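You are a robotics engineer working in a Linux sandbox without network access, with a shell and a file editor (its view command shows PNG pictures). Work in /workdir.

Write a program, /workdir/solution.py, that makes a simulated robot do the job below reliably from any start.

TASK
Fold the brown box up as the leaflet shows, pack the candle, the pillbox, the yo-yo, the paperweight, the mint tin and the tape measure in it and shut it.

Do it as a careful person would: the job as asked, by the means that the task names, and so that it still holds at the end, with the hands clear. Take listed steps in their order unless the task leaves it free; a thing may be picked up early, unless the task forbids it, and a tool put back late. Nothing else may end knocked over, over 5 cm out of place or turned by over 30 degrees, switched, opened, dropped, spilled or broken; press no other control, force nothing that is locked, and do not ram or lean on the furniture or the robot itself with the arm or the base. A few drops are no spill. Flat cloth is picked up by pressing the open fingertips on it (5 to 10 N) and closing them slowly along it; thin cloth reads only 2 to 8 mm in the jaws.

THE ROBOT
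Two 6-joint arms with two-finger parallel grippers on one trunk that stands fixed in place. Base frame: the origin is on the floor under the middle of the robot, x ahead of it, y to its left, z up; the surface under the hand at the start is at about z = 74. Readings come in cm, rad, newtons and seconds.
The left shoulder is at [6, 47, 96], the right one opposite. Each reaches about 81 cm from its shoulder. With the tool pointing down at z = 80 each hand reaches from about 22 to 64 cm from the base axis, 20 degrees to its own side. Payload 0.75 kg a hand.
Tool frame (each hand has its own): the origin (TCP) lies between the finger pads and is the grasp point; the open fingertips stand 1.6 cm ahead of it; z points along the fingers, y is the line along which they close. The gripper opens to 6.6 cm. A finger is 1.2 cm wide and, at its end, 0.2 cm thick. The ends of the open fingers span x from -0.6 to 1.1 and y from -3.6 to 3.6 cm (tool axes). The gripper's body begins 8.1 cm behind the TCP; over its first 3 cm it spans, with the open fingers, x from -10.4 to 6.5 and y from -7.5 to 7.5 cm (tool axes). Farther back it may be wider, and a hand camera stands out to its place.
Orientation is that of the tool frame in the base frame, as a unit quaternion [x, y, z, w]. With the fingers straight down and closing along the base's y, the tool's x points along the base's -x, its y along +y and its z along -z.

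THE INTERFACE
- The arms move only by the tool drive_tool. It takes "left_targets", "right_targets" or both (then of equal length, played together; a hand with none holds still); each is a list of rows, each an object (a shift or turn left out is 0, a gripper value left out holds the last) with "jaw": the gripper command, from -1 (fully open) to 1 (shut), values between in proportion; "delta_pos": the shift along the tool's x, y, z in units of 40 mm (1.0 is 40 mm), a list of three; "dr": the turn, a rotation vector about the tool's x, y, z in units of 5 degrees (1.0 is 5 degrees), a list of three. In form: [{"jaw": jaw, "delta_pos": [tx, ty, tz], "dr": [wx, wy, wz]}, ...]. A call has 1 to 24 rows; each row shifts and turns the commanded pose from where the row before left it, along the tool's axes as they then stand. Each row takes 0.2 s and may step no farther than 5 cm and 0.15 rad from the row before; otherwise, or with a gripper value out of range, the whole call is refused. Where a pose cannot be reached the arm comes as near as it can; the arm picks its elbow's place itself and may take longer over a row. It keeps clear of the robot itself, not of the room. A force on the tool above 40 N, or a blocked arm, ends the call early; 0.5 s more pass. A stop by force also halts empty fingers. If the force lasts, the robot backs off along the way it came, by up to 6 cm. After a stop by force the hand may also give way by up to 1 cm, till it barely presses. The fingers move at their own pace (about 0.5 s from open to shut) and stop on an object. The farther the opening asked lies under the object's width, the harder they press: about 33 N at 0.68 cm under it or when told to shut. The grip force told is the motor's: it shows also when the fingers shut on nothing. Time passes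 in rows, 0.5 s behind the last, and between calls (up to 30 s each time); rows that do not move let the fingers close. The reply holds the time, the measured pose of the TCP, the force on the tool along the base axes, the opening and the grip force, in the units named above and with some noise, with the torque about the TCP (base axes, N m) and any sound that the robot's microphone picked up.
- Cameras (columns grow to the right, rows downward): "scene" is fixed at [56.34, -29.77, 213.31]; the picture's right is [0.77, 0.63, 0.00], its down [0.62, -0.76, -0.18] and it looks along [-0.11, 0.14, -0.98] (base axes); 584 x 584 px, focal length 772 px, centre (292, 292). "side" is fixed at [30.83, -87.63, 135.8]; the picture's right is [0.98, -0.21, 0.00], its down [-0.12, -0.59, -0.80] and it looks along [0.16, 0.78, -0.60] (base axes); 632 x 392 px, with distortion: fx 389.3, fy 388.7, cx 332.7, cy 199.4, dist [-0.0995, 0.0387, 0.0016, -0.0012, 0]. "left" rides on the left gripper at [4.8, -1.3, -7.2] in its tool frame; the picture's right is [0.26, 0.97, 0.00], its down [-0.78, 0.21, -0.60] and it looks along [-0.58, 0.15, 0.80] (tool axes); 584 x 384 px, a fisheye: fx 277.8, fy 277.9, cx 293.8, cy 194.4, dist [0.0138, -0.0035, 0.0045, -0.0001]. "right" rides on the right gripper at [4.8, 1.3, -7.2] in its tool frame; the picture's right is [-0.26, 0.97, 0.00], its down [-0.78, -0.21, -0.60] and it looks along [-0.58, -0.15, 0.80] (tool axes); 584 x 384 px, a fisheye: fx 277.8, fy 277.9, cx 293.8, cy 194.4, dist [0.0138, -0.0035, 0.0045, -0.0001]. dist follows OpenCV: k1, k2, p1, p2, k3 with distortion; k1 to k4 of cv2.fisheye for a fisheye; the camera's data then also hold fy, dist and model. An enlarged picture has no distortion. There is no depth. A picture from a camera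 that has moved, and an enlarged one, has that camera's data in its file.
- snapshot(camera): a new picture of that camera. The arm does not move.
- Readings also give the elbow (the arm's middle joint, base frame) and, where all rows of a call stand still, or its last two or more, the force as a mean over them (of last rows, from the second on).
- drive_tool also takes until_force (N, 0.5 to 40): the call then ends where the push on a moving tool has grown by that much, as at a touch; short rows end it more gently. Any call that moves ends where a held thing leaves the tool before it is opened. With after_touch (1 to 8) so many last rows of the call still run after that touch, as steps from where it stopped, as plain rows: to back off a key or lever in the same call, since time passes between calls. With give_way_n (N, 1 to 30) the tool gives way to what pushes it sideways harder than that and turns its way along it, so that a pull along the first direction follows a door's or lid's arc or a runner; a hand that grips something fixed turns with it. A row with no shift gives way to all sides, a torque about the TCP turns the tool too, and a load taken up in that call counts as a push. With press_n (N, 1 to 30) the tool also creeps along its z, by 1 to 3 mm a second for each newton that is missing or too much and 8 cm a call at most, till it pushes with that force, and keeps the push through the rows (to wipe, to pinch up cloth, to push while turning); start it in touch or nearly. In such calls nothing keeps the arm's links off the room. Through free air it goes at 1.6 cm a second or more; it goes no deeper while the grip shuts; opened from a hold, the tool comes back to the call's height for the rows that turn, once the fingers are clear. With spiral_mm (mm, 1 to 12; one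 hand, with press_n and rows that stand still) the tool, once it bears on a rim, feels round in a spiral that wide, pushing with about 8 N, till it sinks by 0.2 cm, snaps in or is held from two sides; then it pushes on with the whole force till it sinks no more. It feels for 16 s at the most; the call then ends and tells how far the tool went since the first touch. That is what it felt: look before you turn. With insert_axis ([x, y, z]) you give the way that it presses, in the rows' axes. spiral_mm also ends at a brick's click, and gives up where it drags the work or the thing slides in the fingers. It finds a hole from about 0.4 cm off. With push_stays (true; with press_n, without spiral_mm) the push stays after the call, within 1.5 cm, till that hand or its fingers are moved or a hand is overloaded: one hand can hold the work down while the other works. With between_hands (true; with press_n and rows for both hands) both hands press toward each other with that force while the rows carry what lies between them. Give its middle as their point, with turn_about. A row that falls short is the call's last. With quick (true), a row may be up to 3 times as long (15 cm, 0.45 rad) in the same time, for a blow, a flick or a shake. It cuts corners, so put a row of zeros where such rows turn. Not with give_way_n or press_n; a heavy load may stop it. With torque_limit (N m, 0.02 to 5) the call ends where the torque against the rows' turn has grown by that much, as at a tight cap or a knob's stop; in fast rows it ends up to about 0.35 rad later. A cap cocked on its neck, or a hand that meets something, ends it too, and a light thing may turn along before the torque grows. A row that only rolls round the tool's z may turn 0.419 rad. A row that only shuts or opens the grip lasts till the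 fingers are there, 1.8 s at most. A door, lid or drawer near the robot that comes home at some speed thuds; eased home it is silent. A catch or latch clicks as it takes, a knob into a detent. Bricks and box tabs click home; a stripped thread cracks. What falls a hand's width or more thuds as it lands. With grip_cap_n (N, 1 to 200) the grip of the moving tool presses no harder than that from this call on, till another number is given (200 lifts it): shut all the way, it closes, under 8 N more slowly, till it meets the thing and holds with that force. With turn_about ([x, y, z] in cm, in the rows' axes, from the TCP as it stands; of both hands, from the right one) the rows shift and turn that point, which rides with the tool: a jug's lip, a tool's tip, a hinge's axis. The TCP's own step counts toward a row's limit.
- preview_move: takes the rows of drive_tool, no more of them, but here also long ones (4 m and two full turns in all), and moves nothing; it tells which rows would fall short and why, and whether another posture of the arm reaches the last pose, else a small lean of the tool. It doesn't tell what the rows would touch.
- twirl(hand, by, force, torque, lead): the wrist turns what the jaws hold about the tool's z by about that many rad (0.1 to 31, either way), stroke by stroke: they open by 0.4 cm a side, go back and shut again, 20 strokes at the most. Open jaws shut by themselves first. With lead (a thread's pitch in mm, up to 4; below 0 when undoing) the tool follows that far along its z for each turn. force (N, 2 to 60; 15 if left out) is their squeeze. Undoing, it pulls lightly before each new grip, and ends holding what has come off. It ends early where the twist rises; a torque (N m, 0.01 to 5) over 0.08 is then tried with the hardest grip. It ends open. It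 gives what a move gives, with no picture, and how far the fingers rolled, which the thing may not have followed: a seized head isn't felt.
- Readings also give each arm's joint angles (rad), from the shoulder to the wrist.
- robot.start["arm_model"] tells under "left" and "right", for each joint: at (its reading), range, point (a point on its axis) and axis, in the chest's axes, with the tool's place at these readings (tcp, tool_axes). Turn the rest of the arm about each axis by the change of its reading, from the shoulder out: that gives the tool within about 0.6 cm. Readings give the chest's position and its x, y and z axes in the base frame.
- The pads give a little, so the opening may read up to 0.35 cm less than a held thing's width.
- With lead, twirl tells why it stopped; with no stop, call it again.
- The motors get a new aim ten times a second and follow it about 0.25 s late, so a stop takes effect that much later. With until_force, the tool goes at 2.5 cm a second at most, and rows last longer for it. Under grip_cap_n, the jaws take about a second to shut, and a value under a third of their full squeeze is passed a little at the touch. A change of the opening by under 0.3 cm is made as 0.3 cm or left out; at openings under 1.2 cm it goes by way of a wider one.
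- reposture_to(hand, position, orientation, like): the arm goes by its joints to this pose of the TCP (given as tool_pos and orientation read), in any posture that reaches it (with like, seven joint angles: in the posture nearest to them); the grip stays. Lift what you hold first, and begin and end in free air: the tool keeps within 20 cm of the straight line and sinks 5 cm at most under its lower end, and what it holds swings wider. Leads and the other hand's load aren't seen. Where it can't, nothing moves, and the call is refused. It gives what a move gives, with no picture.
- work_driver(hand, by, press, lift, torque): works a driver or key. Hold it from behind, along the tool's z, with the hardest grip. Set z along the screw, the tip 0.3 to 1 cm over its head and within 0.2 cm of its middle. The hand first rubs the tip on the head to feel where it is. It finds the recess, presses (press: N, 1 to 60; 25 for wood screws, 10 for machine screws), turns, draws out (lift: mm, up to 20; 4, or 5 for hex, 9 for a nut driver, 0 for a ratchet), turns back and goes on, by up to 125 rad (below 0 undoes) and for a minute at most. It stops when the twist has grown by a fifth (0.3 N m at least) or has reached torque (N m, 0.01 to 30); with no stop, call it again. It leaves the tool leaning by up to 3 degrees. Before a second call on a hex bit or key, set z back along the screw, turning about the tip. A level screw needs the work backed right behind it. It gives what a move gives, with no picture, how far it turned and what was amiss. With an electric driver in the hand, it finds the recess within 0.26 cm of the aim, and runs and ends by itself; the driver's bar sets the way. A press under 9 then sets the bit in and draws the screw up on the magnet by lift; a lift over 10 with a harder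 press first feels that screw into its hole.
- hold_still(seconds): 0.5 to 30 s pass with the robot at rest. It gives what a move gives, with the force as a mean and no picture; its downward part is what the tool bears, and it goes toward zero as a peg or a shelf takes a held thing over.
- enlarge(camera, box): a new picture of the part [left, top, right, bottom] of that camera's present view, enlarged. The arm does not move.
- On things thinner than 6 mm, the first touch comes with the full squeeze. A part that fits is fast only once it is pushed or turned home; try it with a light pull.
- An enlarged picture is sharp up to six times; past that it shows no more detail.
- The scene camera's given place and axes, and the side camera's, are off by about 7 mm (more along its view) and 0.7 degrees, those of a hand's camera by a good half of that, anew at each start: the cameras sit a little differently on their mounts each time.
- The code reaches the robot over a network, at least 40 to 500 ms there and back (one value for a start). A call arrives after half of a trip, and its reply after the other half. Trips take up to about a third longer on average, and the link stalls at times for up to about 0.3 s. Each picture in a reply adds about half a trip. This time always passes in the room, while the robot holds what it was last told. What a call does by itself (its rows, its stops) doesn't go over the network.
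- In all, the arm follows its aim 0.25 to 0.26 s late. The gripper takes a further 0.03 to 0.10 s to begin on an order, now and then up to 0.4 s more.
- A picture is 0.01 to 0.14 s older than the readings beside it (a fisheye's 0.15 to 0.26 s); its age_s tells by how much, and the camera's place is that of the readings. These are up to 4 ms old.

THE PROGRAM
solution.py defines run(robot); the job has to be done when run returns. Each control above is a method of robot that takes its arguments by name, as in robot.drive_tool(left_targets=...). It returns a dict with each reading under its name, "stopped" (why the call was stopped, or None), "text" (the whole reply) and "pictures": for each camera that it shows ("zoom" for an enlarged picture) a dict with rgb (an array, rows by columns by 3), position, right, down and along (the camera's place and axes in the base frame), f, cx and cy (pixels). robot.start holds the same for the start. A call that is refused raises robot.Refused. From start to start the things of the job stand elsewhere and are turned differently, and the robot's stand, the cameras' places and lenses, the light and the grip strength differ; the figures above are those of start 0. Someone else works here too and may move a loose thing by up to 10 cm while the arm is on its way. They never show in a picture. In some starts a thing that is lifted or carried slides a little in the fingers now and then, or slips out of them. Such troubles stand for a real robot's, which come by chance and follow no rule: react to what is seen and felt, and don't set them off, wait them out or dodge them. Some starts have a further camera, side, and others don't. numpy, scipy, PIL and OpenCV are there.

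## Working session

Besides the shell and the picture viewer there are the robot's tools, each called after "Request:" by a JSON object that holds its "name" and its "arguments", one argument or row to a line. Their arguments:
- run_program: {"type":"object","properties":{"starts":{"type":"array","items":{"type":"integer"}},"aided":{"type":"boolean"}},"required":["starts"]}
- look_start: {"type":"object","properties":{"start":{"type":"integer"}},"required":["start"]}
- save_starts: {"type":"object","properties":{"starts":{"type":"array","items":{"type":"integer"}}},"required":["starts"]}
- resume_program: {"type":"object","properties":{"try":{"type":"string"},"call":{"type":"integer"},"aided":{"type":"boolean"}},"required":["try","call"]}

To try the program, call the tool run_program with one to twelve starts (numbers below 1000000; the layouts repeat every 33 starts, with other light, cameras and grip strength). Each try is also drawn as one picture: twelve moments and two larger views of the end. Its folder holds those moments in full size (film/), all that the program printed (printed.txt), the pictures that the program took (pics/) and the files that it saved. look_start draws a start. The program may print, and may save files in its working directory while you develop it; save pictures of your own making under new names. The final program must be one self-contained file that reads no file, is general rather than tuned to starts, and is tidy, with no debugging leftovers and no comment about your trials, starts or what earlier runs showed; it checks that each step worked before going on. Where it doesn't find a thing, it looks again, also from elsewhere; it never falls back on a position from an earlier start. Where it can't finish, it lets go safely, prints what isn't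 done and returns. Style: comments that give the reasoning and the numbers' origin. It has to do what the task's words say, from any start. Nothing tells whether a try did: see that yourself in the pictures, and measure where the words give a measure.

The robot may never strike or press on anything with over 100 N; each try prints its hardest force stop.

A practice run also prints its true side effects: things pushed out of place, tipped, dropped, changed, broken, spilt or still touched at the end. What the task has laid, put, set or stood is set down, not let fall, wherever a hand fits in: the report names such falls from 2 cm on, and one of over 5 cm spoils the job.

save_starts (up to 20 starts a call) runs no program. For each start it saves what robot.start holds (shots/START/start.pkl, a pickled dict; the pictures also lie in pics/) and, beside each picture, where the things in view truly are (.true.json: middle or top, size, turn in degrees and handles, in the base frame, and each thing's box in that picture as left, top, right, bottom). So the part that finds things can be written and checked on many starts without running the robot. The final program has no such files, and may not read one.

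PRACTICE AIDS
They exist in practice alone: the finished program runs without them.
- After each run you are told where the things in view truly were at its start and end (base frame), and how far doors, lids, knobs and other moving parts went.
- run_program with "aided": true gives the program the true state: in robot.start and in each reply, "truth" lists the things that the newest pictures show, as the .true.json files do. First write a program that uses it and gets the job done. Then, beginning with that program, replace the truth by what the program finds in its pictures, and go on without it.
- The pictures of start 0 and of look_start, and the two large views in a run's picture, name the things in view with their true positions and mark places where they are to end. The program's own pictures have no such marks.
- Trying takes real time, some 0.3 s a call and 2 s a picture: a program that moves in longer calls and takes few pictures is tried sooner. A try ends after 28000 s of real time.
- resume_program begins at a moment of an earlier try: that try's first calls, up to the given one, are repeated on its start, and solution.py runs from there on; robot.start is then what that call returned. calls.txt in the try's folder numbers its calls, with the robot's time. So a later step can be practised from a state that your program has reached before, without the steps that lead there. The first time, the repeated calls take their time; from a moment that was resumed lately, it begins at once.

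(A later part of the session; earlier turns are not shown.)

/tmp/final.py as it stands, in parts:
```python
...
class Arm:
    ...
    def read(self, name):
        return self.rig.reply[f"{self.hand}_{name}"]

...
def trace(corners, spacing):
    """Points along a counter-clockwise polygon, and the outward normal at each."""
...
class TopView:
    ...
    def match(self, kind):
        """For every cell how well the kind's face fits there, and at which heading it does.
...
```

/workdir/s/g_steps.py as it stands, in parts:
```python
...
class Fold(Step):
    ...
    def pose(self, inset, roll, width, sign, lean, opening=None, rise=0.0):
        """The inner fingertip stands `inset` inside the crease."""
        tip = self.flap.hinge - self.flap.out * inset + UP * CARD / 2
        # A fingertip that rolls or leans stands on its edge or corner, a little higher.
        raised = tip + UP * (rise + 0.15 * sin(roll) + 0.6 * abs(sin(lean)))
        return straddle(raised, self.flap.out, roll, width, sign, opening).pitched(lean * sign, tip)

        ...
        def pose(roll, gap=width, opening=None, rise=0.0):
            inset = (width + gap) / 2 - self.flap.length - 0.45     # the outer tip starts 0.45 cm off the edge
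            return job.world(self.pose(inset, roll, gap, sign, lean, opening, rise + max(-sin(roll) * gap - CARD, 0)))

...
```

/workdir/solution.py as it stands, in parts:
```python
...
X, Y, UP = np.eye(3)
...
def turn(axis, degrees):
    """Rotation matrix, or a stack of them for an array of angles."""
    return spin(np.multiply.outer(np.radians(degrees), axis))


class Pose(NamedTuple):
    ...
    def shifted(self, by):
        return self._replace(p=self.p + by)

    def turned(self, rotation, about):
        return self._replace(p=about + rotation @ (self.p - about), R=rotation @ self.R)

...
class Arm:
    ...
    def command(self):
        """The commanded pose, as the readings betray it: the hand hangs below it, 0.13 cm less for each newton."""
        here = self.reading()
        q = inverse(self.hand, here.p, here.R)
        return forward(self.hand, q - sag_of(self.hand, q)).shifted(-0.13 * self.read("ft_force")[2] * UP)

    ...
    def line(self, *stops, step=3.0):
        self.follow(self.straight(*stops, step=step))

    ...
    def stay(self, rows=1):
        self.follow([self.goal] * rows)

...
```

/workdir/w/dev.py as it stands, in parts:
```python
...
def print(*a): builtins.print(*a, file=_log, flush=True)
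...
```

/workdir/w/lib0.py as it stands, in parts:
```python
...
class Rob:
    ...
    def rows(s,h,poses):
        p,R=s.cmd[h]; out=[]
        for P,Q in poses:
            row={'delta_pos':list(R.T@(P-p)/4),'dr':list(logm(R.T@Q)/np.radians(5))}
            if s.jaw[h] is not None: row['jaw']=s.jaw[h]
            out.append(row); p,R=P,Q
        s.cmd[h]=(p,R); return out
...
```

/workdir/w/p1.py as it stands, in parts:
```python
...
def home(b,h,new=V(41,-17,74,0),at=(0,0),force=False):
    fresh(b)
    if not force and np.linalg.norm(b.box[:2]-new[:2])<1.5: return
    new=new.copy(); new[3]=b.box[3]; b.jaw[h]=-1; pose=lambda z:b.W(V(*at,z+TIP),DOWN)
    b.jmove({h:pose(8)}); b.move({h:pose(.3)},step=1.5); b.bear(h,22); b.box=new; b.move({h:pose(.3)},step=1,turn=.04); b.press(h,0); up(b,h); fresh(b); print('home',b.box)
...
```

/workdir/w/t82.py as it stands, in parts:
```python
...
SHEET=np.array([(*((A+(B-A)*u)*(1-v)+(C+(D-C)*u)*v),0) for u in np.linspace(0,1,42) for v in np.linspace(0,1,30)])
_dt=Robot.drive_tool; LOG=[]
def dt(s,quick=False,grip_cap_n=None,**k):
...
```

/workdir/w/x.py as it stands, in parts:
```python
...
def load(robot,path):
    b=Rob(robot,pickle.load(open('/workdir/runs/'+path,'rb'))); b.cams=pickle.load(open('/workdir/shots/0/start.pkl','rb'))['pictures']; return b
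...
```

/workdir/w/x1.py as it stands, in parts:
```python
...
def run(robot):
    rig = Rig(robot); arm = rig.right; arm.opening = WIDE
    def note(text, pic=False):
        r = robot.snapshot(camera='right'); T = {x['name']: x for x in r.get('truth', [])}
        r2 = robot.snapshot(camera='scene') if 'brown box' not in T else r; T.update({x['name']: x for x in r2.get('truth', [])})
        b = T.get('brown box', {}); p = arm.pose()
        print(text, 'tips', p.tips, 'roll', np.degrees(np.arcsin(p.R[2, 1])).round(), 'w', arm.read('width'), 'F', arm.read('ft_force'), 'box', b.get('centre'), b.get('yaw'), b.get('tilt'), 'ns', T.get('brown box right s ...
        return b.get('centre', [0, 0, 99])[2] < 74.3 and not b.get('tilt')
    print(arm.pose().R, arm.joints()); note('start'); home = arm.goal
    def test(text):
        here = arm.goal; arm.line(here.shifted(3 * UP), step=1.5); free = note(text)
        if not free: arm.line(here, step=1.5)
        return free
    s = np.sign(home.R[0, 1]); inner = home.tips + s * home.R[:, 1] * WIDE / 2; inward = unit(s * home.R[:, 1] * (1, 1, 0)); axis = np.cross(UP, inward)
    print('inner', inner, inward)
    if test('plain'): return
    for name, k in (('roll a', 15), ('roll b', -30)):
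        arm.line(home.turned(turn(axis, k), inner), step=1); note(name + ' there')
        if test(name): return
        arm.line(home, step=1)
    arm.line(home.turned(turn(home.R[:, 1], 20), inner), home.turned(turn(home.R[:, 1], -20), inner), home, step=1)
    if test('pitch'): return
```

```bash
cd /workdir; for f in 147 175 200 219 246 274 296 300 304 308; do python3 -c "
import json; d=json.load(open('runs/133_start241/pics/${f}_right.json')); print($f, d['position'], d['along'])"; done; cat runs/134_start241/calls.txt | head -5; sed -n 165,194p runs/133_start241/calls.txt | tr '\n' ';' | sed 's/drive_tool/d/g'; ls runs/134_start241/film runs/134_start241/pics | tr '\n' ' '
```

```text
147 [36.45, -55.53, 97.3] [0.1747, 0.9063, -0.3848]
175 [36.85, -55.51, 97.15] [0.177, 0.9027, -0.3922]
200 [36.64, -55.75, 97.24] [0.1973, 0.8983, -0.3926]
219 [36.74, -56.0, 97.32] [0.2242, 0.8911, -0.3945]
246 [36.36, -55.4, 97.19] [0.2131, 0.8948, -0.3923]
274 [35.21, -46.94, 97.05] [0.2326, 0.8884, -0.3958]
296 [35.08, -46.18, 98.17] [0.2073, 0.9116, -0.3552]
300 [37.14, -54.7, 97.78] [0.1389, 0.9274, -0.3471]
304 [24.85, -15.08, 99.88] [0.3929, -0.8388, -0.377]
308 [38.96, -63.26, 97.48] [-0.1255, 0.9338, -0.3352]
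1 5.4 s drive_tool
2 7.5 s drive_tool
3 7.6 s snapshot
4 8.4 s enlarge
5 13.6 s drive_tool
165 250.2 s d;166 252.7 s d;167 257.4 s d;168 260.5 s d;169 260.7 s enlarge;170 261.1 s snapshot;171 267.4 s d;172 269.7 s d;173 269.9 s enlarge;174 272.0 s d;175 273.1 s d;176 274.2 s d;177 275.3 s d;178 276.6 s d;179 277.5 s d;180 278.4 s d;181 279.5 s d;182 280.6 s d;183 281.7 s d;184 286.5 s d;185 289.4 s d;186 289.6 s enlarge;187 289.9 s snapshot;188 295.2 s d;189 298.3 s d;190 298.5 s enlarge;191 300.1 s d;192 301.1 s d;193 301.9 s d;194 302.9 s d;runs/134_start241/film: 00_0s.png 01_24s.png 02_42s.png 03_70s.png 04_100s.png 05_124s.png 06_156s.png 07_188s.png 08_236s.png 09_298s.png 10_350s.png 11_424s.png  runs/134_start241/pics: 293_right.json 293_right.png 296_right.json 296_right.png 299_right.json 299_right.png 301_right.json 301_right.png 305_right.json 305_right.png 307_right.json 307_right.png 
```

View /workdir/runs/134_start241/film.png

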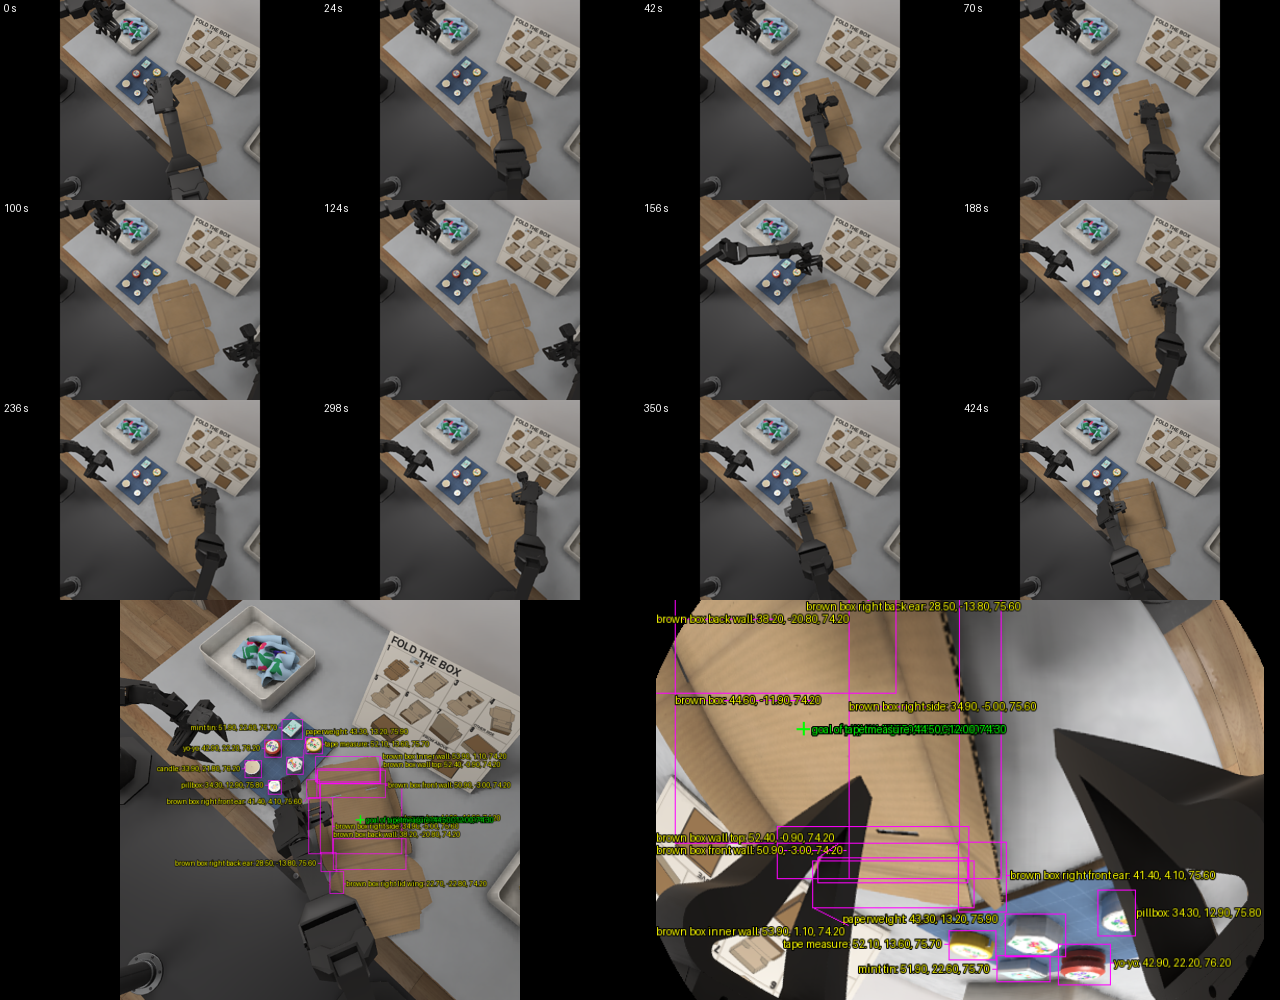

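```bash
cd /workdir; cat > w/t86.py <<'E'
import re,glob,numpy as np
pat=re.compile(r'^(\d+) (\d+) ([rl]) (\d+) (Q?) ?\[(.*?)\] e \[(.*?)\] F \[(.*?)\] p(\d+) w([\d.]+)/([\d.]+)')
after=[];big=[]
for f in sorted(glob.glob('runs/1[123]*/trace.txt')):
    L=open(f).read().split('\n'); rows=[]
    for l in L:
        m=pat.match(l)
        if m: rows.append(dict(n=int(m[1]),h=m[3],k=int(m[4]),q=m[5],g=np.fromstring(m[6],sep=' '),e=np.fromstring(m[7],sep=' '),F=np.fromstring(m[8],sep=' '),p=int(m[9]),stop=rows and rows[-1]=='S'));
        elif l.startswith('STOP') and 'left the tool' in l: rows.append('S')
    R=[r for r in rows if r!='S']
    for i,r in enumerate(R):
        if r['stop']:
            nq=next((x for x in R[i+1:] if x['q'] and x['h']==r['h']),None)
            if nq is not None: after.append((r['F'][2],nq['e'][2],np.linalg.norm(nq['e']),f[5:-10],r['n'],r['h'],r['p'],r['k']))
a=np.array([x[:3] for x in after]); print(len(a)); print('Fz at stop pct',np.percentile(a[:,0],[0,5,50,95,99,100])); print('ez next travel',np.percentile(a[:,1],[0,1,5,50,95,99,100]).round(2)); print('|e|',np.percentile(a[:,2],[50,90,95,99,100]).round(2))
for x in sorted(after,key=lambda x:-x[2])[:12]: print([round(float(k),1) for k in x[:3]],x[3:])
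print(); 
for x in sorted(after,key=lambda x:-x[0])[:8]: print([round(float(k),1) for k in x[:3]],x[3:])
E
python3 w/t86.py
```

```text
934
Fz at stop pct [-5.   -1.    0.    4.    7.67 13.  ]
ez next travel [-0.72 -0.44 -0.33 -0.18  0.24  0.41  0.7 ]
|e| [0.28 0.34 0.41 0.55 0.86]
[-1.0, -0.7, 0.9] ('111_start161', 212, 'r', 0, 2)
[0.0, 0.7, 0.7] ('122_start190', 781, 'r', 4, 1)
[-1.0, -0.7, 0.7] ('111_start167', 841, 'r', 0, 2)
[-1.0, -0.6, 0.7] ('119_start174', 342, 'r', 0, 2)
[0.0, 0.6, 0.6] ('122_start198', 482, 'r', 4, 1)
[0.0, -0.5, 0.6] ('132_start233', 707, 'r', 0, 2)
[-0.0, -0.6, 0.6] ('119_start175', 208, 'r', 0, 2)
[4.0, 0.5, 0.6] ('119_start177', 671, 'r', 23, 5)
[1.0, 0.5, 0.6] ('119_start177', 673, 'r', 23, 5)
[-2.0, -0.6, 0.6] ('132_start234', 561, 'r', 0, 3)
[2.0, 0.2, 0.5] ('125_start213', 550, 'r', 4, 1)
[4.0, 0.5, 0.5] ('111_start163', 136, 'r', 28, 3)

[13.0, -0.4, 0.5] ('111_start166', 549, 'r', 4, 1)
[12.0, -0.2, 0.4] ('122_start195', 690, 'r', 4, 1)
[10.0, -0.0, 0.1] ('122_start194', 488, 'r', 4, 1)
[9.0, -0.4, 0.4] ('111_start173', 442, 'r', 4, 1)
[9.0, -0.0, 0.1] ('119_start182', 484, 'r', 4, 1)
[8.0, -0.4, 0.4] ('111_start162', 477, 'l', 3, 1)
[8.0, -0.3, 0.5] ('111_start170', 424, 'l', 3, 1)
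[8.0, -0.2, 0.3] ('119_start178', 446, 'r', 4, 1)
```

```bash
cd /workdir; python3 - <<'E'
s=open('w/x1.py').read()
a=s.index("    if test('plain')")
s=s[:a]+'''    arm.goal = home.shifted((74.75 - inner[2]) * UP); arm.sent = arm.command(); arm.stay(3); note('down')
    if test('after down'): return
    arm.line(arm.goal.turned(turn(axis, -12), inner * (1, 1, 0) + 74.75 * UP), step=1); note('level')
    test('after level')
'''
open('w/x2.py','w').write(s)
E
cat s/*.py w/x2.py > solution.py; cat > w/t87.py <<'E'
import re,glob,numpy as np
pat=re.compile(r'^(\d+) (\d+) ([rl]) (\d+) (Q?) ?\[(.*?)\] e \[(.*?)\] F \[(.*?)\] p(\d+) w([\d.]+)/([\d.]+)')
out=[]
for f in sorted(glob.glob('runs/1[123]*/trace.txt')):
    R=[dict(n=int(m[1]),h=m[3],k=int(m[4]),q=m[5],g=np.fromstring(m[6],sep=' '),e=np.fromstring(m[7],sep=' '),F=np.fromstring(m[8],sep=' '),p=int(m[9]),w=float(m[10])) for m in map(pat.match,open(f)) if m]
    st=[(int(l.split()[1]),l) for l in open(f[:-9]+'out.txt') if l.startswith('STEP')]
    for a,b in zip(R,R[1:]):
        step=[l for n,l in st if n<=a['n']]
        if step and 'folding' in step[-1] and b['q'] and not a['q'] and a['h']=='r' and a['k']>=4 and a['p']==0 and a['g'][2]<2.5: out.append((a['e'][2],a['F'][2],f[5:-10],a['n'],a['k']))
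z=np.array([o[0] for o in out]); print(len(z),np.percentile(z,[0,1,5,50,95,99,100]).round(2)); print(sorted(out,reverse=True)[:8])
E
python3 w/t87.py
```

```text
1387 [-0.71 -0.44 -0.25 -0.01  0.27  0.45  3.4 ]
[(np.float64(3.4), np.float64(-5.0), '119_start186', 152, 9), (np.float64(1.48), np.float64(-6.0), '111_start161', 194, 8), (np.float64(1.16), np.float64(-6.0), '111_start173', 570, 8), (np.float64(0.91), np.float64(-6.0), '125_start204', 588, 9), (np.float64(0.7), np.float64(-6.0), '111_start163', 139, 8), (np.float64(0.6), np.float64(2.0), '132_start230', 229, 9), (np.float64(0.59), np.float64(2.0), '126_start220', 211, 9), (np.float64(0.59), np.float64(2.0), '119_start185', 281, 9)]
```

Request:
{"name": "resume_program", "arguments": {
  "try": "133_start241",
  "call": 253,
  "aided": true
}}

```text
start 241: the program ran to its end; ended at 413 s after 5 calls; force stops 0; side effects: none; picture: runs/135_start241/film.png
truly, at the start (base frame, cm): brown box middle [45.9, -13.0, 74.1], turned 148.0 degrees; candle middle [33.9, 21.8, 76.2], turned -88.0 degrees; brown box inside top [45.8, -13.1, 74.3], turned 148.0 degrees; pillbox middle [34.3, 12.9, 75.8], turned -88.0 degrees; yo-yo middle [42.9, 22.2, 76.2], turned -88.0 degrees; paperweight middle [43.3, 13.2, 75.9], turned -88.0 degrees; mint tin middle [51.9, 22.6, 75.7], turned -88.0 degrees; tape measure middle [52.1, 13.6, 75.7], turned -88.0 degrees; brown box right side middle [35.3, -6.4, 74.1], turned to 0.0 degrees (shut 90.0, open 0.0); brown box right back ear middle [29.7, -15.7, 74.1], turned to 0.0 degrees (shut 90.0, open 0.0); brown box right front ear middle [41.2, 3.1, 74.1], turned to -0.0 degrees (shut 90.0, open 0.0); brown box back wall middle [40.2,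 -22.3, 74.1], turned to -0.0 degrees (shut 90.0, open 0.0); brown box front wall middle [51.7, -3.7, 74.1], turned to -0.0 degrees (shut 90.0, open 0.0); brown box wall top middle [53.0, -1.5, 74.1], turned to -0.0 degrees (shut 90.0, open 0.0); brown box right lid wing middle [24.8, -25.4, 74.1], turned to 0.0 degrees (shut 90.0, open 0.0); brown box inner wall middle [54.3, 0.7, 74.1], turned to 0.0 degrees (shut 90.0, open 0.0)
truly, at the end (base frame, cm): brown box middle [44.1, -12.4, 74.2], turned 141.0 degrees; candle middle [33.9, 21.8, 76.2], turned -88.0 degrees; brown box inside top [44.0, -12.5, 74.3], turned 141.0 degrees; pillbox middle [34.3, 12.9, 75.8], turned -88.0 degrees; yo-yo middle [42.9, 22.2, 76.2], turned -88.0 degrees; paperweight middle [43.3, 13.2, 75.9], turned -88.0 degrees; mint tin middle [51.9, 22.6, 75.7], turned -88.0 degrees; tape measure middle [52.1, 13.6, 75.7], turned -88.0 degrees; brown box right side middle [34.9, -4.9, 75.6], turned to 38.8 degrees (shut 90.0, open 0.0); brown box right back ear middle [28.0, -13.3, 75.6], turned to 0.1 degrees (shut 90.0, open 0.0); brown box right front ear middle [41.9, 3.8, 75.6], turned to 0.5 degrees (shut 90.0, open 0.0); brown box back wall middle [37.2, -20.9, 74.2], turned to -0.5 degrees (shut 90.0, open 0.0); brown box front wall middle [51.0, -3.9, 74.2], turned to -0.1 degrees (shut 90.0, open 0.0); brown box wall top middle [52.6, -1.9, 74.2], turned to 0.1 degrees (shut 90.0, open 0.0); brown box inner wall middle [54.2, 0.1, 74.2], turned to 0.1 degrees (shut 90.0, open 0.0); brown box right lid wing middle [21.6, -21.9, 74.2], turned to 1.3 degrees (shut 90.0, open 0.0)
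truly, parts that move: brown box right side turns from 90 (shut) to 0 (open) degrees: 0 at the start, 0 to 39.1 on the way, 38.8 at the end; brown box right back ear turns from 90 (shut) to 0 (open) degrees: 0 at the start, 0 to 0.1 on the way, 0.1 at the end; brown box right front ear turns from 90 (shut) to 0 (open) degrees: -0 at the start, -0 to 0.6 on the way, 0.5 at the end; brown box back wall turns from 90 (shut) to 0 (open) degrees: -0 at the start, -1.4 to -0 on the way, -0.5 at the end; brown box front wall turns from 90 (shut) to 0 (open) degrees: -0 at the start, -0.1 to 0.2 on the way, -0.1 at the end; brown box wall top turns from 90 (shut) to 0 (open) degrees: -0 at the start, -0 to 0.1 on the way, 0.1 at the end; brown box right lid wing turns from 90 (shut) to 0 (open) degrees: 0 at the start, 0 to 1.3 on the way, 1.3 at the end; brown box inner wall turns from 90 (shut) to 0 (open) degrees: 0 at the start, 0 to 0.1 on the way, 0.1 at the end
[[-0.48 -0.86 -0.19]
 [-0.88  0.46  0.12]
 [-0.01  0.23 -0.97]] [ 0.9   0.74  1.34  0.26  1.1  -0.29]
start tips [33.3  -4.49 78.3 ] roll 13.0 w 6.57 F [12.3, 14.8, -6.8] box [43.1, -11.0, 82.8] 144.0 32 ns 39.1
inner [36.12 -6.02 77.55] [ 0.88 -0.48 -0.  ]
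down tips [33.49 -4.47 75.4 ] roll 13.0 w 6.57 F [2.0, 1.9, 4.5] box [44.1, -12.4, 74.2] 141.0 0 ns 38.8
after down tips [33.36 -4.53 78.13] roll 13.0 w 6.57 F [0.9, 0.3, -8.5] box [44.1, -12.4, 74.2] 141.0 0 ns 38.8
```

```bash
cd /workdir; cp w/final_v1.py solution.py
```

```text
(no output)
```

```bash
cd /workdir && md5sum solution.py w/final_v1.py && cat s/*.py | md5sum && grep -n "def then_let_go" -A48 s/g_steps.py
```

```text
5b734c59a50eb10ce82aefccf1c2fe7d  solution.py
5b734c59a50eb10ce82aefccf1c2fe7d  w/final_v1.py
5b734c59a50eb10ce82aefccf1c2fe7d  -
138:    def then_let_go(self, job, arm, inset, rise, sign, lean):
139-        """However the fold ends, the hand rolls back as it opens. That frees a fingertip which has dug into the
140-        card; drawn straight out, it would take the box along."""
141-        try:
142-            yield
143-        finally:
144-            roll = np.degrees(np.arcsin(sign * arm.pose().R[2, 1]))
145-            arm.unload(rise)
146-            arm.cap = 200
147-            rows = blend([(roll, arm.read("width")), (min(roll, 12), WIDE)], 8 if roll > 30 else 4)
148-            # The jaws act a row sooner than the arm, and would jab the lower fingertip down.
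149-            arm.follow(job.world(self.pose(inset, k, gap, sign, lean, earlier, rise))
150-                       for (k, gap), earlier in zip([*rows[1:], rows[-1]], rows[:, 1]))
151-
152-    def lift(self, job, arm):
153-        """Pinch the flat flap between its cut edge and a fingertip inside its crease, and roll it up."""
154-        sign, lean, top = job.way(self.lifting)
155-        width = min(self.flap.length + 2.1, WIDE)
156-        # The outer tip stands on the table to get all of the 3 mm edge; the inner one comes down as the jaws close.
157-        step_down = CARD - 0.03 + self.deeper
158-        roll = -np.degrees(step_down / width)
159-
160-        def pose(roll, gap=width, opening=None, rise=0.0):
161-            inset = (width + gap) / 2 - self.flap.length - 0.45     # the outer tip starts 0.45 cm off the edge
162-            return job.world(self.pose(inset, roll, gap, sign, lean, opening, rise + max(-sin(roll) * gap - CARD, 0)))
163-
164-        job.hover(arm, job.box.own(pose(roll, opening=width)))
165-        arm.line(pose(roll, rise=0.6))
166-        arm.settle()
167-        arm.push = -5 * UP
168-        arm.line(pose(roll), step=0.4)
169-        arm.bear(27)
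170-        for _ in range(2):
171-            roll -= np.degrees(step_down / width + sign * arm.pose().R[2, 1])
172-            arm.follow([pose(roll)] * 2)
173-        # While both tips share the push, a harder grip would drag the inner one over the card.
174-        held = arm.grip(0, cap=11)
175-        if self.two_creases and held < self.flap.length + 0.4:
176-            self.deeper -= 0.03     # the inner wall's crease must not break first; the other would then stay flat
177-            raise Snag("the inner fingertip slid over the crease")
178-        with self.then_let_go(job, arm, 0, 0.6, sign, lean):
179-            # The crease resists most just before it breaks, and more so if hurried, so the first rows are short.
180-            for goal, rows in ((4, 3), (14, 4), (22, 2), (30, 2), (top, 3)):
181-                arm.ease_off()
182-                arm.follow(pose(k, held) for k in np.linspace(roll, goal, rows + 1)[1:])
183-                roll, arm.cap = goal, self.firmly
184-                if goal == 4 and self.lifts > 1 and not self.two_creases:
185-                    arm.stay(4)     # after a slip, the firmer grip gets the second that it needs to build up
186-                # An inner fingertip that slides as far as the crease catches there, and the lift can go on.
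```

```bash
cd /workdir && grep -n "def stay\|def command\|def follow\|self.sent" s/*.py | head -40
```

```text
s/b_arms.py:49:        self.sent = self.command()      # the commanded pose, from which rows count
s/b_arms.py:68:    def command(self):
s/b_arms.py:113:    def follow(self, poses, quick=False):
s/b_arms.py:121:                more = self.stations_to(poses[0], stations[-1] if stations else self.sent, quick)
s/b_arms.py:136:                for a, b in zip([self.sent] + stations, stations)]
s/b_arms.py:145:        self.sent = stations[row]
s/b_arms.py:148:        self.opening = self.sent.opening
s/b_arms.py:199:    def stay(self, rows=1):
s/b_arms.py:262:            self.sent = self.command()
```

```bash
cd /workdir && sed -n 40,275p s/b_arms.py; grep -n "then_let_go" s/*.py
```

```text
    def __init__(self, rig, hand):
        self.rig, self.hand = rig, hand
        self.zero = np.zeros(6)         # true joint angles less their readings
        self.mount = np.zeros(6)        # error of the hand camera's given place and axes
        self.way = np.zeros(6)          # side of its dead band that each joint stands on, -1 to 1
        self.trim = np.zeros(3)         # shift of the aim that the last goal turned out to need
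        self.push = np.zeros(3)         # force to exert, base axes
        self.opening, self.cap, self.cap_sent = WIDE, 200, 200
        self.sent = self.command()      # the commanded pose, from which rows count
        self.goal, self.aimed = self.pose(), self.joints()
        self.in_step = True             # whether `sent` is known to be what the robot holds
        self.loaded = False             # whether it carries a thing

    def read(self, name):
        return self.rig.reply[f"{self.hand}_{name}"]

    def reading(self):
        return Pose(vec(*self.read("tool_pos")), Rotation.from_quat(self.read("orientation")).as_matrix())

    def joints(self):
        return vec(*self.read("joint angles"))[[0, 1, 3, 4, 5, 6]]      # the third reading is no real joint

    def pose(self):
        """The true pose; the tool reading adds the digits that the rounded joint readings lack."""
        q = self.joints()
        return forward(self.hand, q + self.zero).shifted(self.reading().p - forward(self.hand, q).p)

    def command(self):
        """The commanded pose, as the readings betray it: the hand hangs below it, 0.13 cm less for each newton."""
        here = self.reading()
        q = inverse(self.hand, here.p, here.R)
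        return forward(self.hand, q - sag_of(self.hand, q)).shifted(-0.13 * self.read("ft_force")[2] * UP)

    def body(self):
        return body_of(self.hand, self.joints() + self.zero, self.read("width"))

    def is_up(self):
        return self.pose().tips[2] > TABLE + 8

    def sweep(self, pose):
        """Balls that cover the arm on its way to `pose`."""
        return np.concatenate([body_of(self.hand, q) for q in np.linspace(self.joints(), self.solve(pose), 5)])

    def solve(self, pose):
        q = inverse(self.hand, pose.p, pose.R)
        if np.isnan(q).any():
            raise Snag(f"a pose is out of the {self.hand} arm's reach")
        return q

    def aim(self, pose):
        """The pose to command so that the hand comes to `pose` and pushes as asked."""
        q = self.solve(pose.shifted(self.trim))
        self.way = np.clip(self.way + (q - self.aimed) / 0.0012, -1, 1)
        p, _, points, axes = linkage(self.hand, q)
        give = SOFTNESS * (np.cross(axes, p - points) @ self.push) / 100
        # While pressing, the shoulder's dead band must stay taken up toward the push, or the push is lost.
        self.way[1] = np.clip(self.way[1] + give[1] / 0.003, -1, 1)
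        sag = sag_of(self.hand, q)
        friction = (DEAD_BAND + DEAD_BAND_PER_SAG * abs(sag)) * self.way
        self.goal, self.aimed = pose.opened(None), q
        return forward(self.hand, np.clip(q - self.zero - sag + friction + give, *(JOINT_RANGE + (0.01, -0.01)).T))

    def stations_to(self, pose, last, quick):
        """The commanded poses, a row apart, that lead from the command `last` to `pose`."""
        aim = self.aim(pose)
        if pose.opening is not None:
            self.opening = pose.opening
        shift, twist = aim.p - last.p, rotation_vector(last.R.T @ aim.R)
        count = int(max(np.linalg.norm(shift) / 4.8, np.linalg.norm(twist) / 0.148) / (3 if quick else 1)) + 1
        return [Pose(last.p + shift * k, last.R @ spin(twist * k), self.opening)
                for k in np.arange(1, count + 1) / count]

    def follow(self, poses, quick=False):
        """Pass through the poses, about one to a row."""
        poses, broken_off = list(poses), None
        for pose in poses:
            self.solve(pose.shifted(self.trim))
        while poses:
            stations, owners = [], []
            while poses and len(stations) < 20:
                more = self.stations_to(poses[0], stations[-1] if stations else self.sent, quick)
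                stations += more
                owners += [poses.pop(0)] * len(more)
            for first in range(0, len(stations), 24):
                row = self.send(stations[first:first + 24], quick)
                if row is not None:
                    # A pose gets only one more try: a flap that barely touches the pads can stop every call.
                    poses = [pose for pose in owners[first + row:] if pose is not broken_off] + poses
                    broken_off, self.aimed = owners[first + row], self.joints() + self.zero
                    break

    def send(self, stations, quick):
        """Drive through the stations. Returns the one to go on from if a harmless stop broke the call off."""
        rows = [{"jaw": float(np.clip(1 - 2 * b.opening / WIDE, -1, 1)), "delta_pos": list((b.p - a.p) @ a.R / 4),
                 "dr": list(np.degrees(rotation_vector(a.R.T @ b.R)) / 5)}
                for a, b in zip([self.sent] + stations, stations)]
        options = {"quick": True} if quick else {}
        if self.cap != self.cap_sent:
            options["grip_cap_n"] = self.cap_sent = self.cap
        reply = self.rig.call("drive_tool", **{f"{self.hand}_targets": rows}, **options)
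        short = re.search(r"out of reach.*", reply["text"])       # a row that falls short is the call's last
        trouble = reply["stopped"] or (short and short[0])
        where = re.search(r"row (\d+)", trouble or "")
        row = min(int(where[1]) if where else len(rows), len(rows)) - 1
        self.sent = stations[row]
        if not trouble:
            return None
        self.opening = self.sent.opening
        if not reply["stopped"]:
            self.in_step = False
            raise Snag(f"the {self.hand} hand fell short")
        # Any stop sets the command of both hands to where they stand, and so ends their pushes.
        for arm in self.rig.arms:
            arm.sent = arm.command()
        if "left the tool" in trouble and not self.loaded:
            # A flap that slides out of a pinch is part of folding it.
            for arm in self.rig.arms:
                if arm is not self and arm.push.any():
                    arm.stay()
            return row
        for arm in self.rig.arms:
            arm.stand()
        raise Snag(re.split(r"[;(]", trouble.split(": ", 1)[-1])[0].strip())

    def stand(self):
        """Take the present pose as the goal."""
        self.goal, self.aimed = self.pose(), self.joints() + self.zero
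        self.push, self.trim = np.zeros(3), np.zeros(3)

    def straight(self, *stops, step=3.0, start=None):
        """Poses on straight lines through the stops."""
        poses, last = [], start or self.goal
        for stop in stops:
            shift, twist = stop.p - last.p, rotation_vector(last.R.T @ stop.R)
            count = int(max(np.linalg.norm(shift) / step, np.linalg.norm(twist) / min(0.11, step / 20))) + 1
            poses += [Pose(last.p + shift * k, last.R @ spin(twist * k), stop.opening)
                      for k in np.arange(1, count + 1) / count]
            last = stop
        return poses

    def line(self, *stops, step=3.0):
        self.follow(self.straight(*stops, step=step))

    def travel(self, pose, height=9.0):
        """Go up till the fingertips are `height` over the table, across by the joints, and down to `pose`."""
        def lifted(k):
            return eased(self.hand, k.shifted(UP * max(0.0, TABLE + height - k.tips[2])), spare=-0.25)

        start, end = lifted(self.goal), lifted(pose)
        self.trim = self.trim / 2
        a, b = self.solve(start), self.solve(end)
        count = int(max(abs(b - a)[:3].sum() / 0.1, abs(b - a)[3:].max() / 0.3)) + 1
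        across = [forward(self.hand, a + (b - a) * k / count).opened(pose.opening) for k in range(1, count + 1)]
        # Quick rows cut corners unless a still row stands in each; the last lets the arm come to rest.
        rise = self.straight(start) + [start] if np.linalg.norm(start.p - self.goal.p) > 0.3 else []
        drop = [end] + self.straight(pose, start=end) if np.linalg.norm(end.p - pose.p) > 0.3 else []
        self.follow(rise + across + drop + [pose], quick=True)

    def stay(self, rows=1):
        self.follow([self.goal] * rows)

    def settle(self, within=0.1, tries=3):
        """Close the gap that friction leaves between goal and pose."""
        for _ in range(tries):
            gap = self.goal.p - self.pose().p
            if np.linalg.norm(gap) <= within:
                return
            self.trim = np.clip(self.trim + 0.8 * gap, -0.7, 0.7)       # a larger gap is a contact, not friction
            self.stay()

    def bear(self, reading):
        """Press down till the force reads so much; about 10 N of that is the shoulder's friction."""
        self.push = -UP * max(reading - 14, 4)
        self.stay(2)
        for _ in range(4):
            if self.pose().p[2] < self.goal.p[2] - 0.9:
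                raise Snag("the fingertips found nothing to press on")
            missing = reading - self.read("ft_force")[2]
            if missing < 2.5:
                return
            self.push = self.push - UP * min(missing, 13) * 0.9
            self.stay(2)

    def ease_off(self):
        """Press less where the force nears the 40 N at which the robot stops."""
        excess = np.linalg.norm(self.read("ft_force")) - 29
        self.push = self.push * np.clip(1 - excess / max(np.linalg.norm(self.push), 1), 0.6, 1)

    def unload(self, rise=0.0):
        """End the push before the hand moves on, or it would drag the card along."""
        if self.push.any() or rise:
            self.push = np.zeros(3)
            self.follow([self.goal.shifted(rise * UP)] * 2)

    def grip(self, opening, cap=200):
        self.opening, self.cap = opening, cap
        self.stay(2)
        return self.read("width")

    def back_off(self):
        """Let go and draw the fingers out along their own length, from wherever a move ended."""
        self.stand()
        here, self.cap = self.pose(), 200
        if here.tips[2] < TABLE + 14:
            # Opening a rolled hand jabs its lower fingertip downward, where it can stick in the card.
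            up = here.shifted((0.3 + abs(here.R[2, 1])) * UP)
            up, out = up.opened(min(self.read("width") + 1.5, WIDE)), up.shifted(-3 * here.R[:, 2])
            out, clear = (eased(self.hand, out.shifted(k * UP)) for k in (0, 7))
            for stops in ([up.opened(None)] * 2, [up] * 2, [out], [clear]):
                with contextlib.suppress(Snag):     # each part of the way out is worth trying
                    self.line(*stops)
        self.regain_step()

    def regain_step(self):
        """A row that fell short leaves the command unknown; a move by the joints sets it to the reading."""
        if not self.in_step:
            here = self.reading()
            with contextlib.suppress(self.rig.robot.Refused):       # as it is close to the other hand
                self.rig.call("reposture_to", hand=self.hand, position=list(here.p + UP),
                              orientation=list(Rotation.from_matrix(here.R).as_quat()), like=self.read("joint angles"))
                self.in_step = True
            self.sent = self.command()
            self.stand()
s/g_steps.py:138:    def then_let_go(self, job, arm, inset, rise, sign, lean):
s/g_steps.py:178:        with self.then_let_go(job, arm, 0, 0.6, sign, lean):
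s/g_steps.py:240:        with self.then_let_go(job, arm, inset, 0.4, sign, lean):
```

```bash
cd /workdir && python3 - <<'EOF'
p='s/g_steps.py'
t=open(p).read()
old="""                       for (k, gap), earlier in zip([*rows[1:], rows[-1]], rows[:, 1]))

    def lift(self, job, arm):"""
new="""                       for (k, gap), earlier in zip([*rows[1:], rows[-1]], rows[:, 1]))
            # Only the table levers the card off the tip. Friction leaves the hand under 0.5 cm off its goal;
            # twice that means the robot holds a higher command than reckoned.
            if arm.pose().p[2] > arm.goal.p[2] + 0.9:
                arm.sent = arm.command()
                arm.stay(3)

    def lift(self, job, arm):"""
assert t.count(old)==1
open(p,'w').write(t.replace(old,new))
EOF
cat s/*.py > solution.py && python3 -c "
ns={}
exec(compile(open('solution.py').read(),'solution.py','exec'),ns); print('run' in ns)" && awk 'length>120' solution.py | wc -l && diff w/final_v1.py solution.py; cp solution.py w/final_v2.py; cp -r s w/s_bak26; md5sum solution.py
```

```text
True
0
1423a1424,1428
>             # Only the table levers the card off the tip. Friction leaves the hand under 0.5 cm off its goal;
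>             # twice that means the robot holds a higher command than reckoned.
>             if arm.pose().p[2] > arm.goal.p[2] + 0.9:
>                 arm.sent = arm.command()
>                 arm.stay(3)
d88bb8611803b68d7f12466f7002fc05  solution.py
```

Request:
{"name": "run_program", "arguments": {
  "starts": [247,248,249,250,251,252,253,254,255,256,257,274]
}}

```text
start 247: the program ran to its end; ended at 1982 s after 1135 calls; force stops 0; side effects: none; picture: runs/136_start247/film.png
truly, at the start (base frame, cm): brown box middle [41.4, -8.8, 74.1], turned 164.0 degrees; candle middle [57.8, 14.8, 76.2], turned 83.0 degrees; brown box inside top [41.4, -8.9, 74.3], turned 164.0 degrees; pillbox middle [59.0, 23.7, 75.8], turned 83.0 degrees; yo-yo middle [48.9, 15.9, 76.2], turned 83.0 degrees; paperweight middle [50.1, 24.9, 75.9], turned 83.0 degrees; mint tin middle [40.0, 17.1, 75.7], turned 83.0 degrees; tape measure middle [41.4, 26.0, 75.7], turned 83.0 degrees; brown box right side middle [29.5, -5.4, 74.1], turned to 0.0 degrees (shut 90.0, open 0.0); brown box right back ear middle [26.6, -15.9, 74.1], turned to 0.0 degrees (shut 90.0, open 0.0); brown box right front ear middle [32.5, 5.3, 74.1], turned to -0.0 degrees (shut 90.0, open 0.0); blue kit board middle [49.5, 20.4, 74.4], turned 83.0 degrees; brown box back wall middle [38.5, -19.3, 74.1], turned to -0.0 degrees (shut 90.0, open 0.0); brown box front wall middle [44.4, 1.8, 74.1], turned to -0.0 degrees (shut 90.0, open 0.0); brown box wall top middle [45.1, 4.2, 74.1], turned to -0.0 degrees (shut 90.0, open 0.0); brown box right lid wing middle [24.6, -26.5, 74.1], turned to 0.0 degrees (shut 90.0, open 0.0)
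truly, at the end (base frame, cm): brown box middle [37.4, -9.8, 74.1], turned -170.0 degrees; candle middle [31.8, -14.0, 75.6], turned -28.0 degrees; brown box inside top [37.4, -9.9, 74.3], turned -170.0 degrees; pillbox middle [31.0, -7.7, 75.2], turned 76.0 degrees; yo-yo middle [37.6, -13.5, 75.6], turned 47.0 degrees; paperweight middle [36.3, -6.9, 75.3], turned 71.0 degrees; mint tin middle [43.7, -12.0, 75.1], turned 99.0 degrees; tape measure middle [42.8, -6.3, 75.2], turned 75.0 degrees; brown box right back ear middle [31.3, -19.3, 76.4], turned to 89.4 degrees (shut 90.0, open 0.0); brown box back wall middle [38.8, -18.4, 76.4], turned to 87.4 degrees (shut 90.0, open 0.0); brown box right lid wing middle [28.1, -11.8, 76.6], turned to 98.2 degrees (shut 90.0, open 0.0); brown box right side middle [27.4, -11.5, 76.4], turned to 90.3 degrees (shut 90.0, open 0.0); brown box lid middle [37.5, -10.5, 78.3], turned to 94.9 degrees (shut 90.0, open 0.0); brown box left back ear middle [46.3, -16.7, 76.4], turned to 89.4 degrees (shut 90.0, open 0.0); brown box right front ear middle [28.8, -2.8, 76.4], turned to 89.6 degrees (shut 90.0, open 0.0); brown box wall top middle [36.0, -1.5, 78.6], turned to 94.8 degrees (shut 90.0, open 0.0)
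truly, parts that move: brown box right side turns from 90 (shut) to 0 (open) degrees: 0 at the start, 0 to 146.5 on the way, 90.3 at the end; brown box right back ear turns from 90 (shut) to 0 (open) degrees: 0 at the start, -27.8 to 172 on the way, 89.4 at the end; brown box right front ear turns from 90 (shut) to 0 (open) degrees: -0 at the start, -27.8 to 126.7 on the way, 89.6 at the end; brown box back wall turns from 90 (shut) to 0 (open) degrees: -0 at the start, -0.9 to 90.7 on the way, 87.4 at the end; brown box front wall turns from 90 (shut) to 0 (open) degrees: -0 at the start, -0.2 to 90.7 on the way, 89.4 at the end; brown box wall top turns from 90 (shut) to 0 (open) degrees: -0 at the start, -0 to 98.3 on the way, 94.8 at the end; brown box right lid wing turns from 90 (shut) to 0 (open) degrees: 0 at the start, 0 to 172 on the way, 98.2 at the end; brown box left lid wing turns from 90 (shut) to 0 (open) degrees: 0 at the start, 0 to 170.5 on the way, 92.7 at the end
Stopped (the grip on the tape measure is amiss); looking again.

start 248: the program ran to its end; ended at 2205 s after 1061 calls; force stops 0; side effects: none; picture: runs/136_start248/film.png
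truly, at the start (base frame, cm): brown box middle [44.5, -6.4, 74.1], turned 171.0 degrees; candle middle [41.1, 40.5, 76.2], turned 176.0 degrees; brown box inside top [44.4, -6.5, 74.3], turned 171.0 degrees; pillbox middle [32.1, 41.1, 75.8], turned 176.0 degrees; yo-yo middle [40.5, 31.5, 76.2], turned 176.0 degrees; paperweight middle [31.6, 32.1, 75.9], turned 176.0 degrees; mint tin middle [40.0, 22.5, 75.7], turned 176.0 degrees; tape measure middle [31.0, 23.3, 75.7], turned 176.0 degrees; brown box right side middle [32.2, -4.5, 74.1], turned to 0.0 degrees (shut 90.0, open 0.0); brown box right front ear middle [33.9, 6.6, 74.1], turned to -0.0 degrees (shut 90.0, open 0.0); brown box right back ear middle [30.6, -15.2, 74.1], turned to 0.0 degrees (shut 90.0, open 0.0); blue kit board middle [36.1, 31.8, 74.4], turned 176.0 degrees; brown box front wall middle [46.1, 4.4, 74.1], turned to -0.0 degrees (shut 90.0, open 0.0); brown box wall top middle [46.5, 7.0, 74.1], turned to -0.0 degrees (shut 90.0, open 0.0); brown box inner wall middle [46.9, 9.5, 74.1], turned to 0.0 degrees (shut 90.0, open 0.0); brown box back wall middle [42.8, -17.2, 74.1], turned to -0.0 degrees (shut 90.0, open 0.0)
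truly, at the end (base frame, cm): brown box middle [38.1, -10.8, 74.1], turned -172.0 degrees; candle middle [32.2, -14.9, 75.6], turned 124.0 degrees; brown box inside top [38.1, -10.9, 74.3], turned -172.0 degrees; pillbox middle [31.4, -8.4, 75.2], turned -161.0 degrees; yo-yo middle [38.2, -14.8, 75.6], turned -131.0 degrees; paperweight middle [36.8, -8.1, 75.3], turned -112.0 degrees; mint tin middle [44.3, -13.1, 75.1], turned 97.0 degrees; tape measure middle [43.2, -6.8, 75.2], turned -147.0 degrees; brown box right back ear middle [31.7, -20.0, 76.4], turned to 89.4 degrees (shut 90.0, open 0.0); brown box back wall middle [39.3, -19.5, 76.4], turned to 87.1 degrees (shut 90.0, open 0.0); blue kit board middle [36.1, 31.8, 74.4], turned 176.0 degrees; brown box lid middle [38.2, -11.5, 78.9], turned to 91.1 degrees (shut 90.0, open 0.0); brown box left back ear middle [46.8, -18.0, 76.4], turned to 89.4 degrees (shut 90.0, open 0.0); brown box right lid wing middle [28.7, -12.4, 77.2], turned to 96.5 degrees (shut 90.0, open 0.0); brown box right side middle [28.1, -12.1, 76.4], turned to 90.1 degrees (shut 90.0, open 0.0); brown box left lid wing middle [47.7, -9.9, 77.2], turned to 92.9 degrees (shut 90.0, open 0.0)
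truly, parts that move: brown box right side turns from 90 (shut) to 0 (open) degrees: 0 at the start, 0 to 144.8 on the way, 90.1 at the end; brown box right front ear turns from 90 (shut) to 0 (open) degrees: -0 at the start, -23.9 to 132.6 on the way, 89.6 at the end; brown box right back ear turns from 90 (shut) to 0 (open) degrees: 0 at the start, -23.8 to 172 on the way, 89.4 at the end; brown box front wall turns from 90 (shut) to 0 (open) degrees: -0 at the start, -0.2 to 90.7 on the way, 89.4 at the end; brown box wall top turns from 90 (shut) to 0 (open) degrees: -0 at the start, -0 to 98.5 on the way, 82.5 at the end; brown box inner wall turns from 90 (shut) to 0 (open) degrees: 0 at the start, -0.5 to 109 on the way, 96.5 at the end; brown box back wall turns from 90 (shut) to 0 (open) degrees: -0 at the start, -0.6 to 90.8 on the way, 87.1 at the end; brown box lid turns from 90 (shut) to 0 (open) degrees: 0 at the start, -0.9 to 94.7 on the way, 91.1 at the end
Stopped (the right hand fell short); looking again.

start 249: the program ran to its end; ended at 2003 s after 992 calls; force stops 0; side effects: none; picture: runs/136_start249/film.png
truly, at the start (base frame, cm): brown box middle [47.3, -24.5, 74.1], turned -165.0 degrees; candle middle [39.4, 13.2, 76.2], turned -88.0 degrees; brown box inside top [47.3, -24.7, 74.3], turned -165.0 degrees; pillbox middle [39.7, 4.2, 75.8], turned -88.0 degrees; yo-yo middle [48.4, 13.5, 76.2], turned -88.0 degrees; paperweight middle [48.7, 4.5, 75.9], turned -88.0 degrees; mint tin middle [57.4, 13.8, 75.7], turned -88.0 degrees; tape measure middle [57.5, 4.8, 75.7], turned -88.0 degrees; blue kit board middle [48.6, 9.0, 74.4], turned -88.0 degrees; brown box inner wall middle [43.0, -9.1,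 74.1], turned to 0.0 degrees (shut 90.0, open 0.0); brown box right front ear middle [32.4, -17.1, 74.1], turned to -0.0 degrees (shut 90.0, open 0.0); brown box wall top middle [43.7, -11.5, 74.1], turned to -0.0 degrees (shut 90.0, open 0.0); brown box front wall middle [44.4, -14.0, 74.1], turned to -0.0 degrees (shut 90.0, open 0.0); brown box right side middle [35.3, -27.8, 74.1], turned to 0.0 degrees (shut 90.0, open 0.0); brown box left front ear middle [56.3, -10.4, 74.1], turned to -0.0 degrees (shut 90.0, open 0.0); brown box right back ear middle [38.2, -38.3, 74.1], turned to 0.0 degrees (shut 90.0, open 0.0)
truly, at the end (base frame, cm): brown box middle [40.3, -11.1, 74.1], turned -174.0 degrees; candle middle [34.3, -14.6, 75.6], turned -52.0 degrees; brown box inside top [40.3, -11.3, 74.3], turned -174.0 degrees; pillbox middle [34.0, -8.7, 75.2], turned -128.0 degrees; yo-yo middle [40.3, -14.9, 75.6], turned 158.0 degrees; paperweight middle [38.8, -8.6, 75.3], turned -113.0 degrees; mint tin middle [46.0, -13.6, 75.1], turned -84.0 degrees; tape measure middle [45.1, -7.5, 75.2], turned -99.0 degrees; brown box right back ear middle [33.6, -20.2, 76.4], turned to 90.0 degrees (shut 90.0, open 0.0); brown box back wall middle [41.2, -19.8, 76.4], turned to 88.2 degrees (shut 90.0, open 0.0); brown box lid middle [40.4, -11.7, 78.3], turned to 94.1 degrees (shut 90.0, open 0.0); brown box left back ear middle [48.7, -18.6, 76.4], turned to 90.1 degrees (shut 90.0, open 0.0); brown box right lid wing middle [30.8, -12.5, 76.6], turned to 92.2 degrees (shut 90.0, open 0.0); brown box right side middle [30.2, -12.1, 76.4], turned to 89.5 degrees (shut 90.0, open 0.0); brown box left lid wing middle [50.0, -10.5, 76.6], turned to 90.0 degrees (shut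 90.0, open 0.0); blue kit board middle [48.6, 9.0, 74.4], turned -88.0 degrees
truly, parts that move: brown box inner wall turns from 90 (shut) to 0 (open) degrees: 0 at the start, -0.2 to 107.9 on the way, 86.9 at the end; brown box right front ear turns from 90 (shut) to 0 (open) degrees: -0 at the start, -19.4 to 124.7 on the way, 89.6 at the end; brown box wall top turns from 90 (shut) to 0 (open) degrees: -0 at the start, -0.3 to 98.3 on the way, 92.2 at the end; brown box front wall turns from 90 (shut) to 0 (open) degrees: -0 at the start, -0.1 to 93.9 on the way, 89.4 at the end; brown box right side turns from 90 (shut) to 0 (open) degrees: 0 at the start, 0 to 143.3 on the way, 89.5 at the end; brown box left front ear turns from 90 (shut) to 0 (open) degrees: -0 at the start, -5.8 to 124 on the way, 89.6 at the end; brown box right back ear turns from 90 (shut) to 0 (open) degrees: 0 at the start, -19.4 to 172 on the way, 90 at the end; brown box back wall turns from 90 (shut) to 0 (open) degrees: -0 at the start, -0.8 to 90.8 on the way, 88.2 at the end
Stopped (something is in the way); looking again.
Stopped (the grip on the tape measure is amiss); looking again.

start 250: the program ran to its end; ended at 2055 s after 1053 calls; force stops 1, the hardest at 40 N; side effects: none; picture: runs/136_start250/film.png
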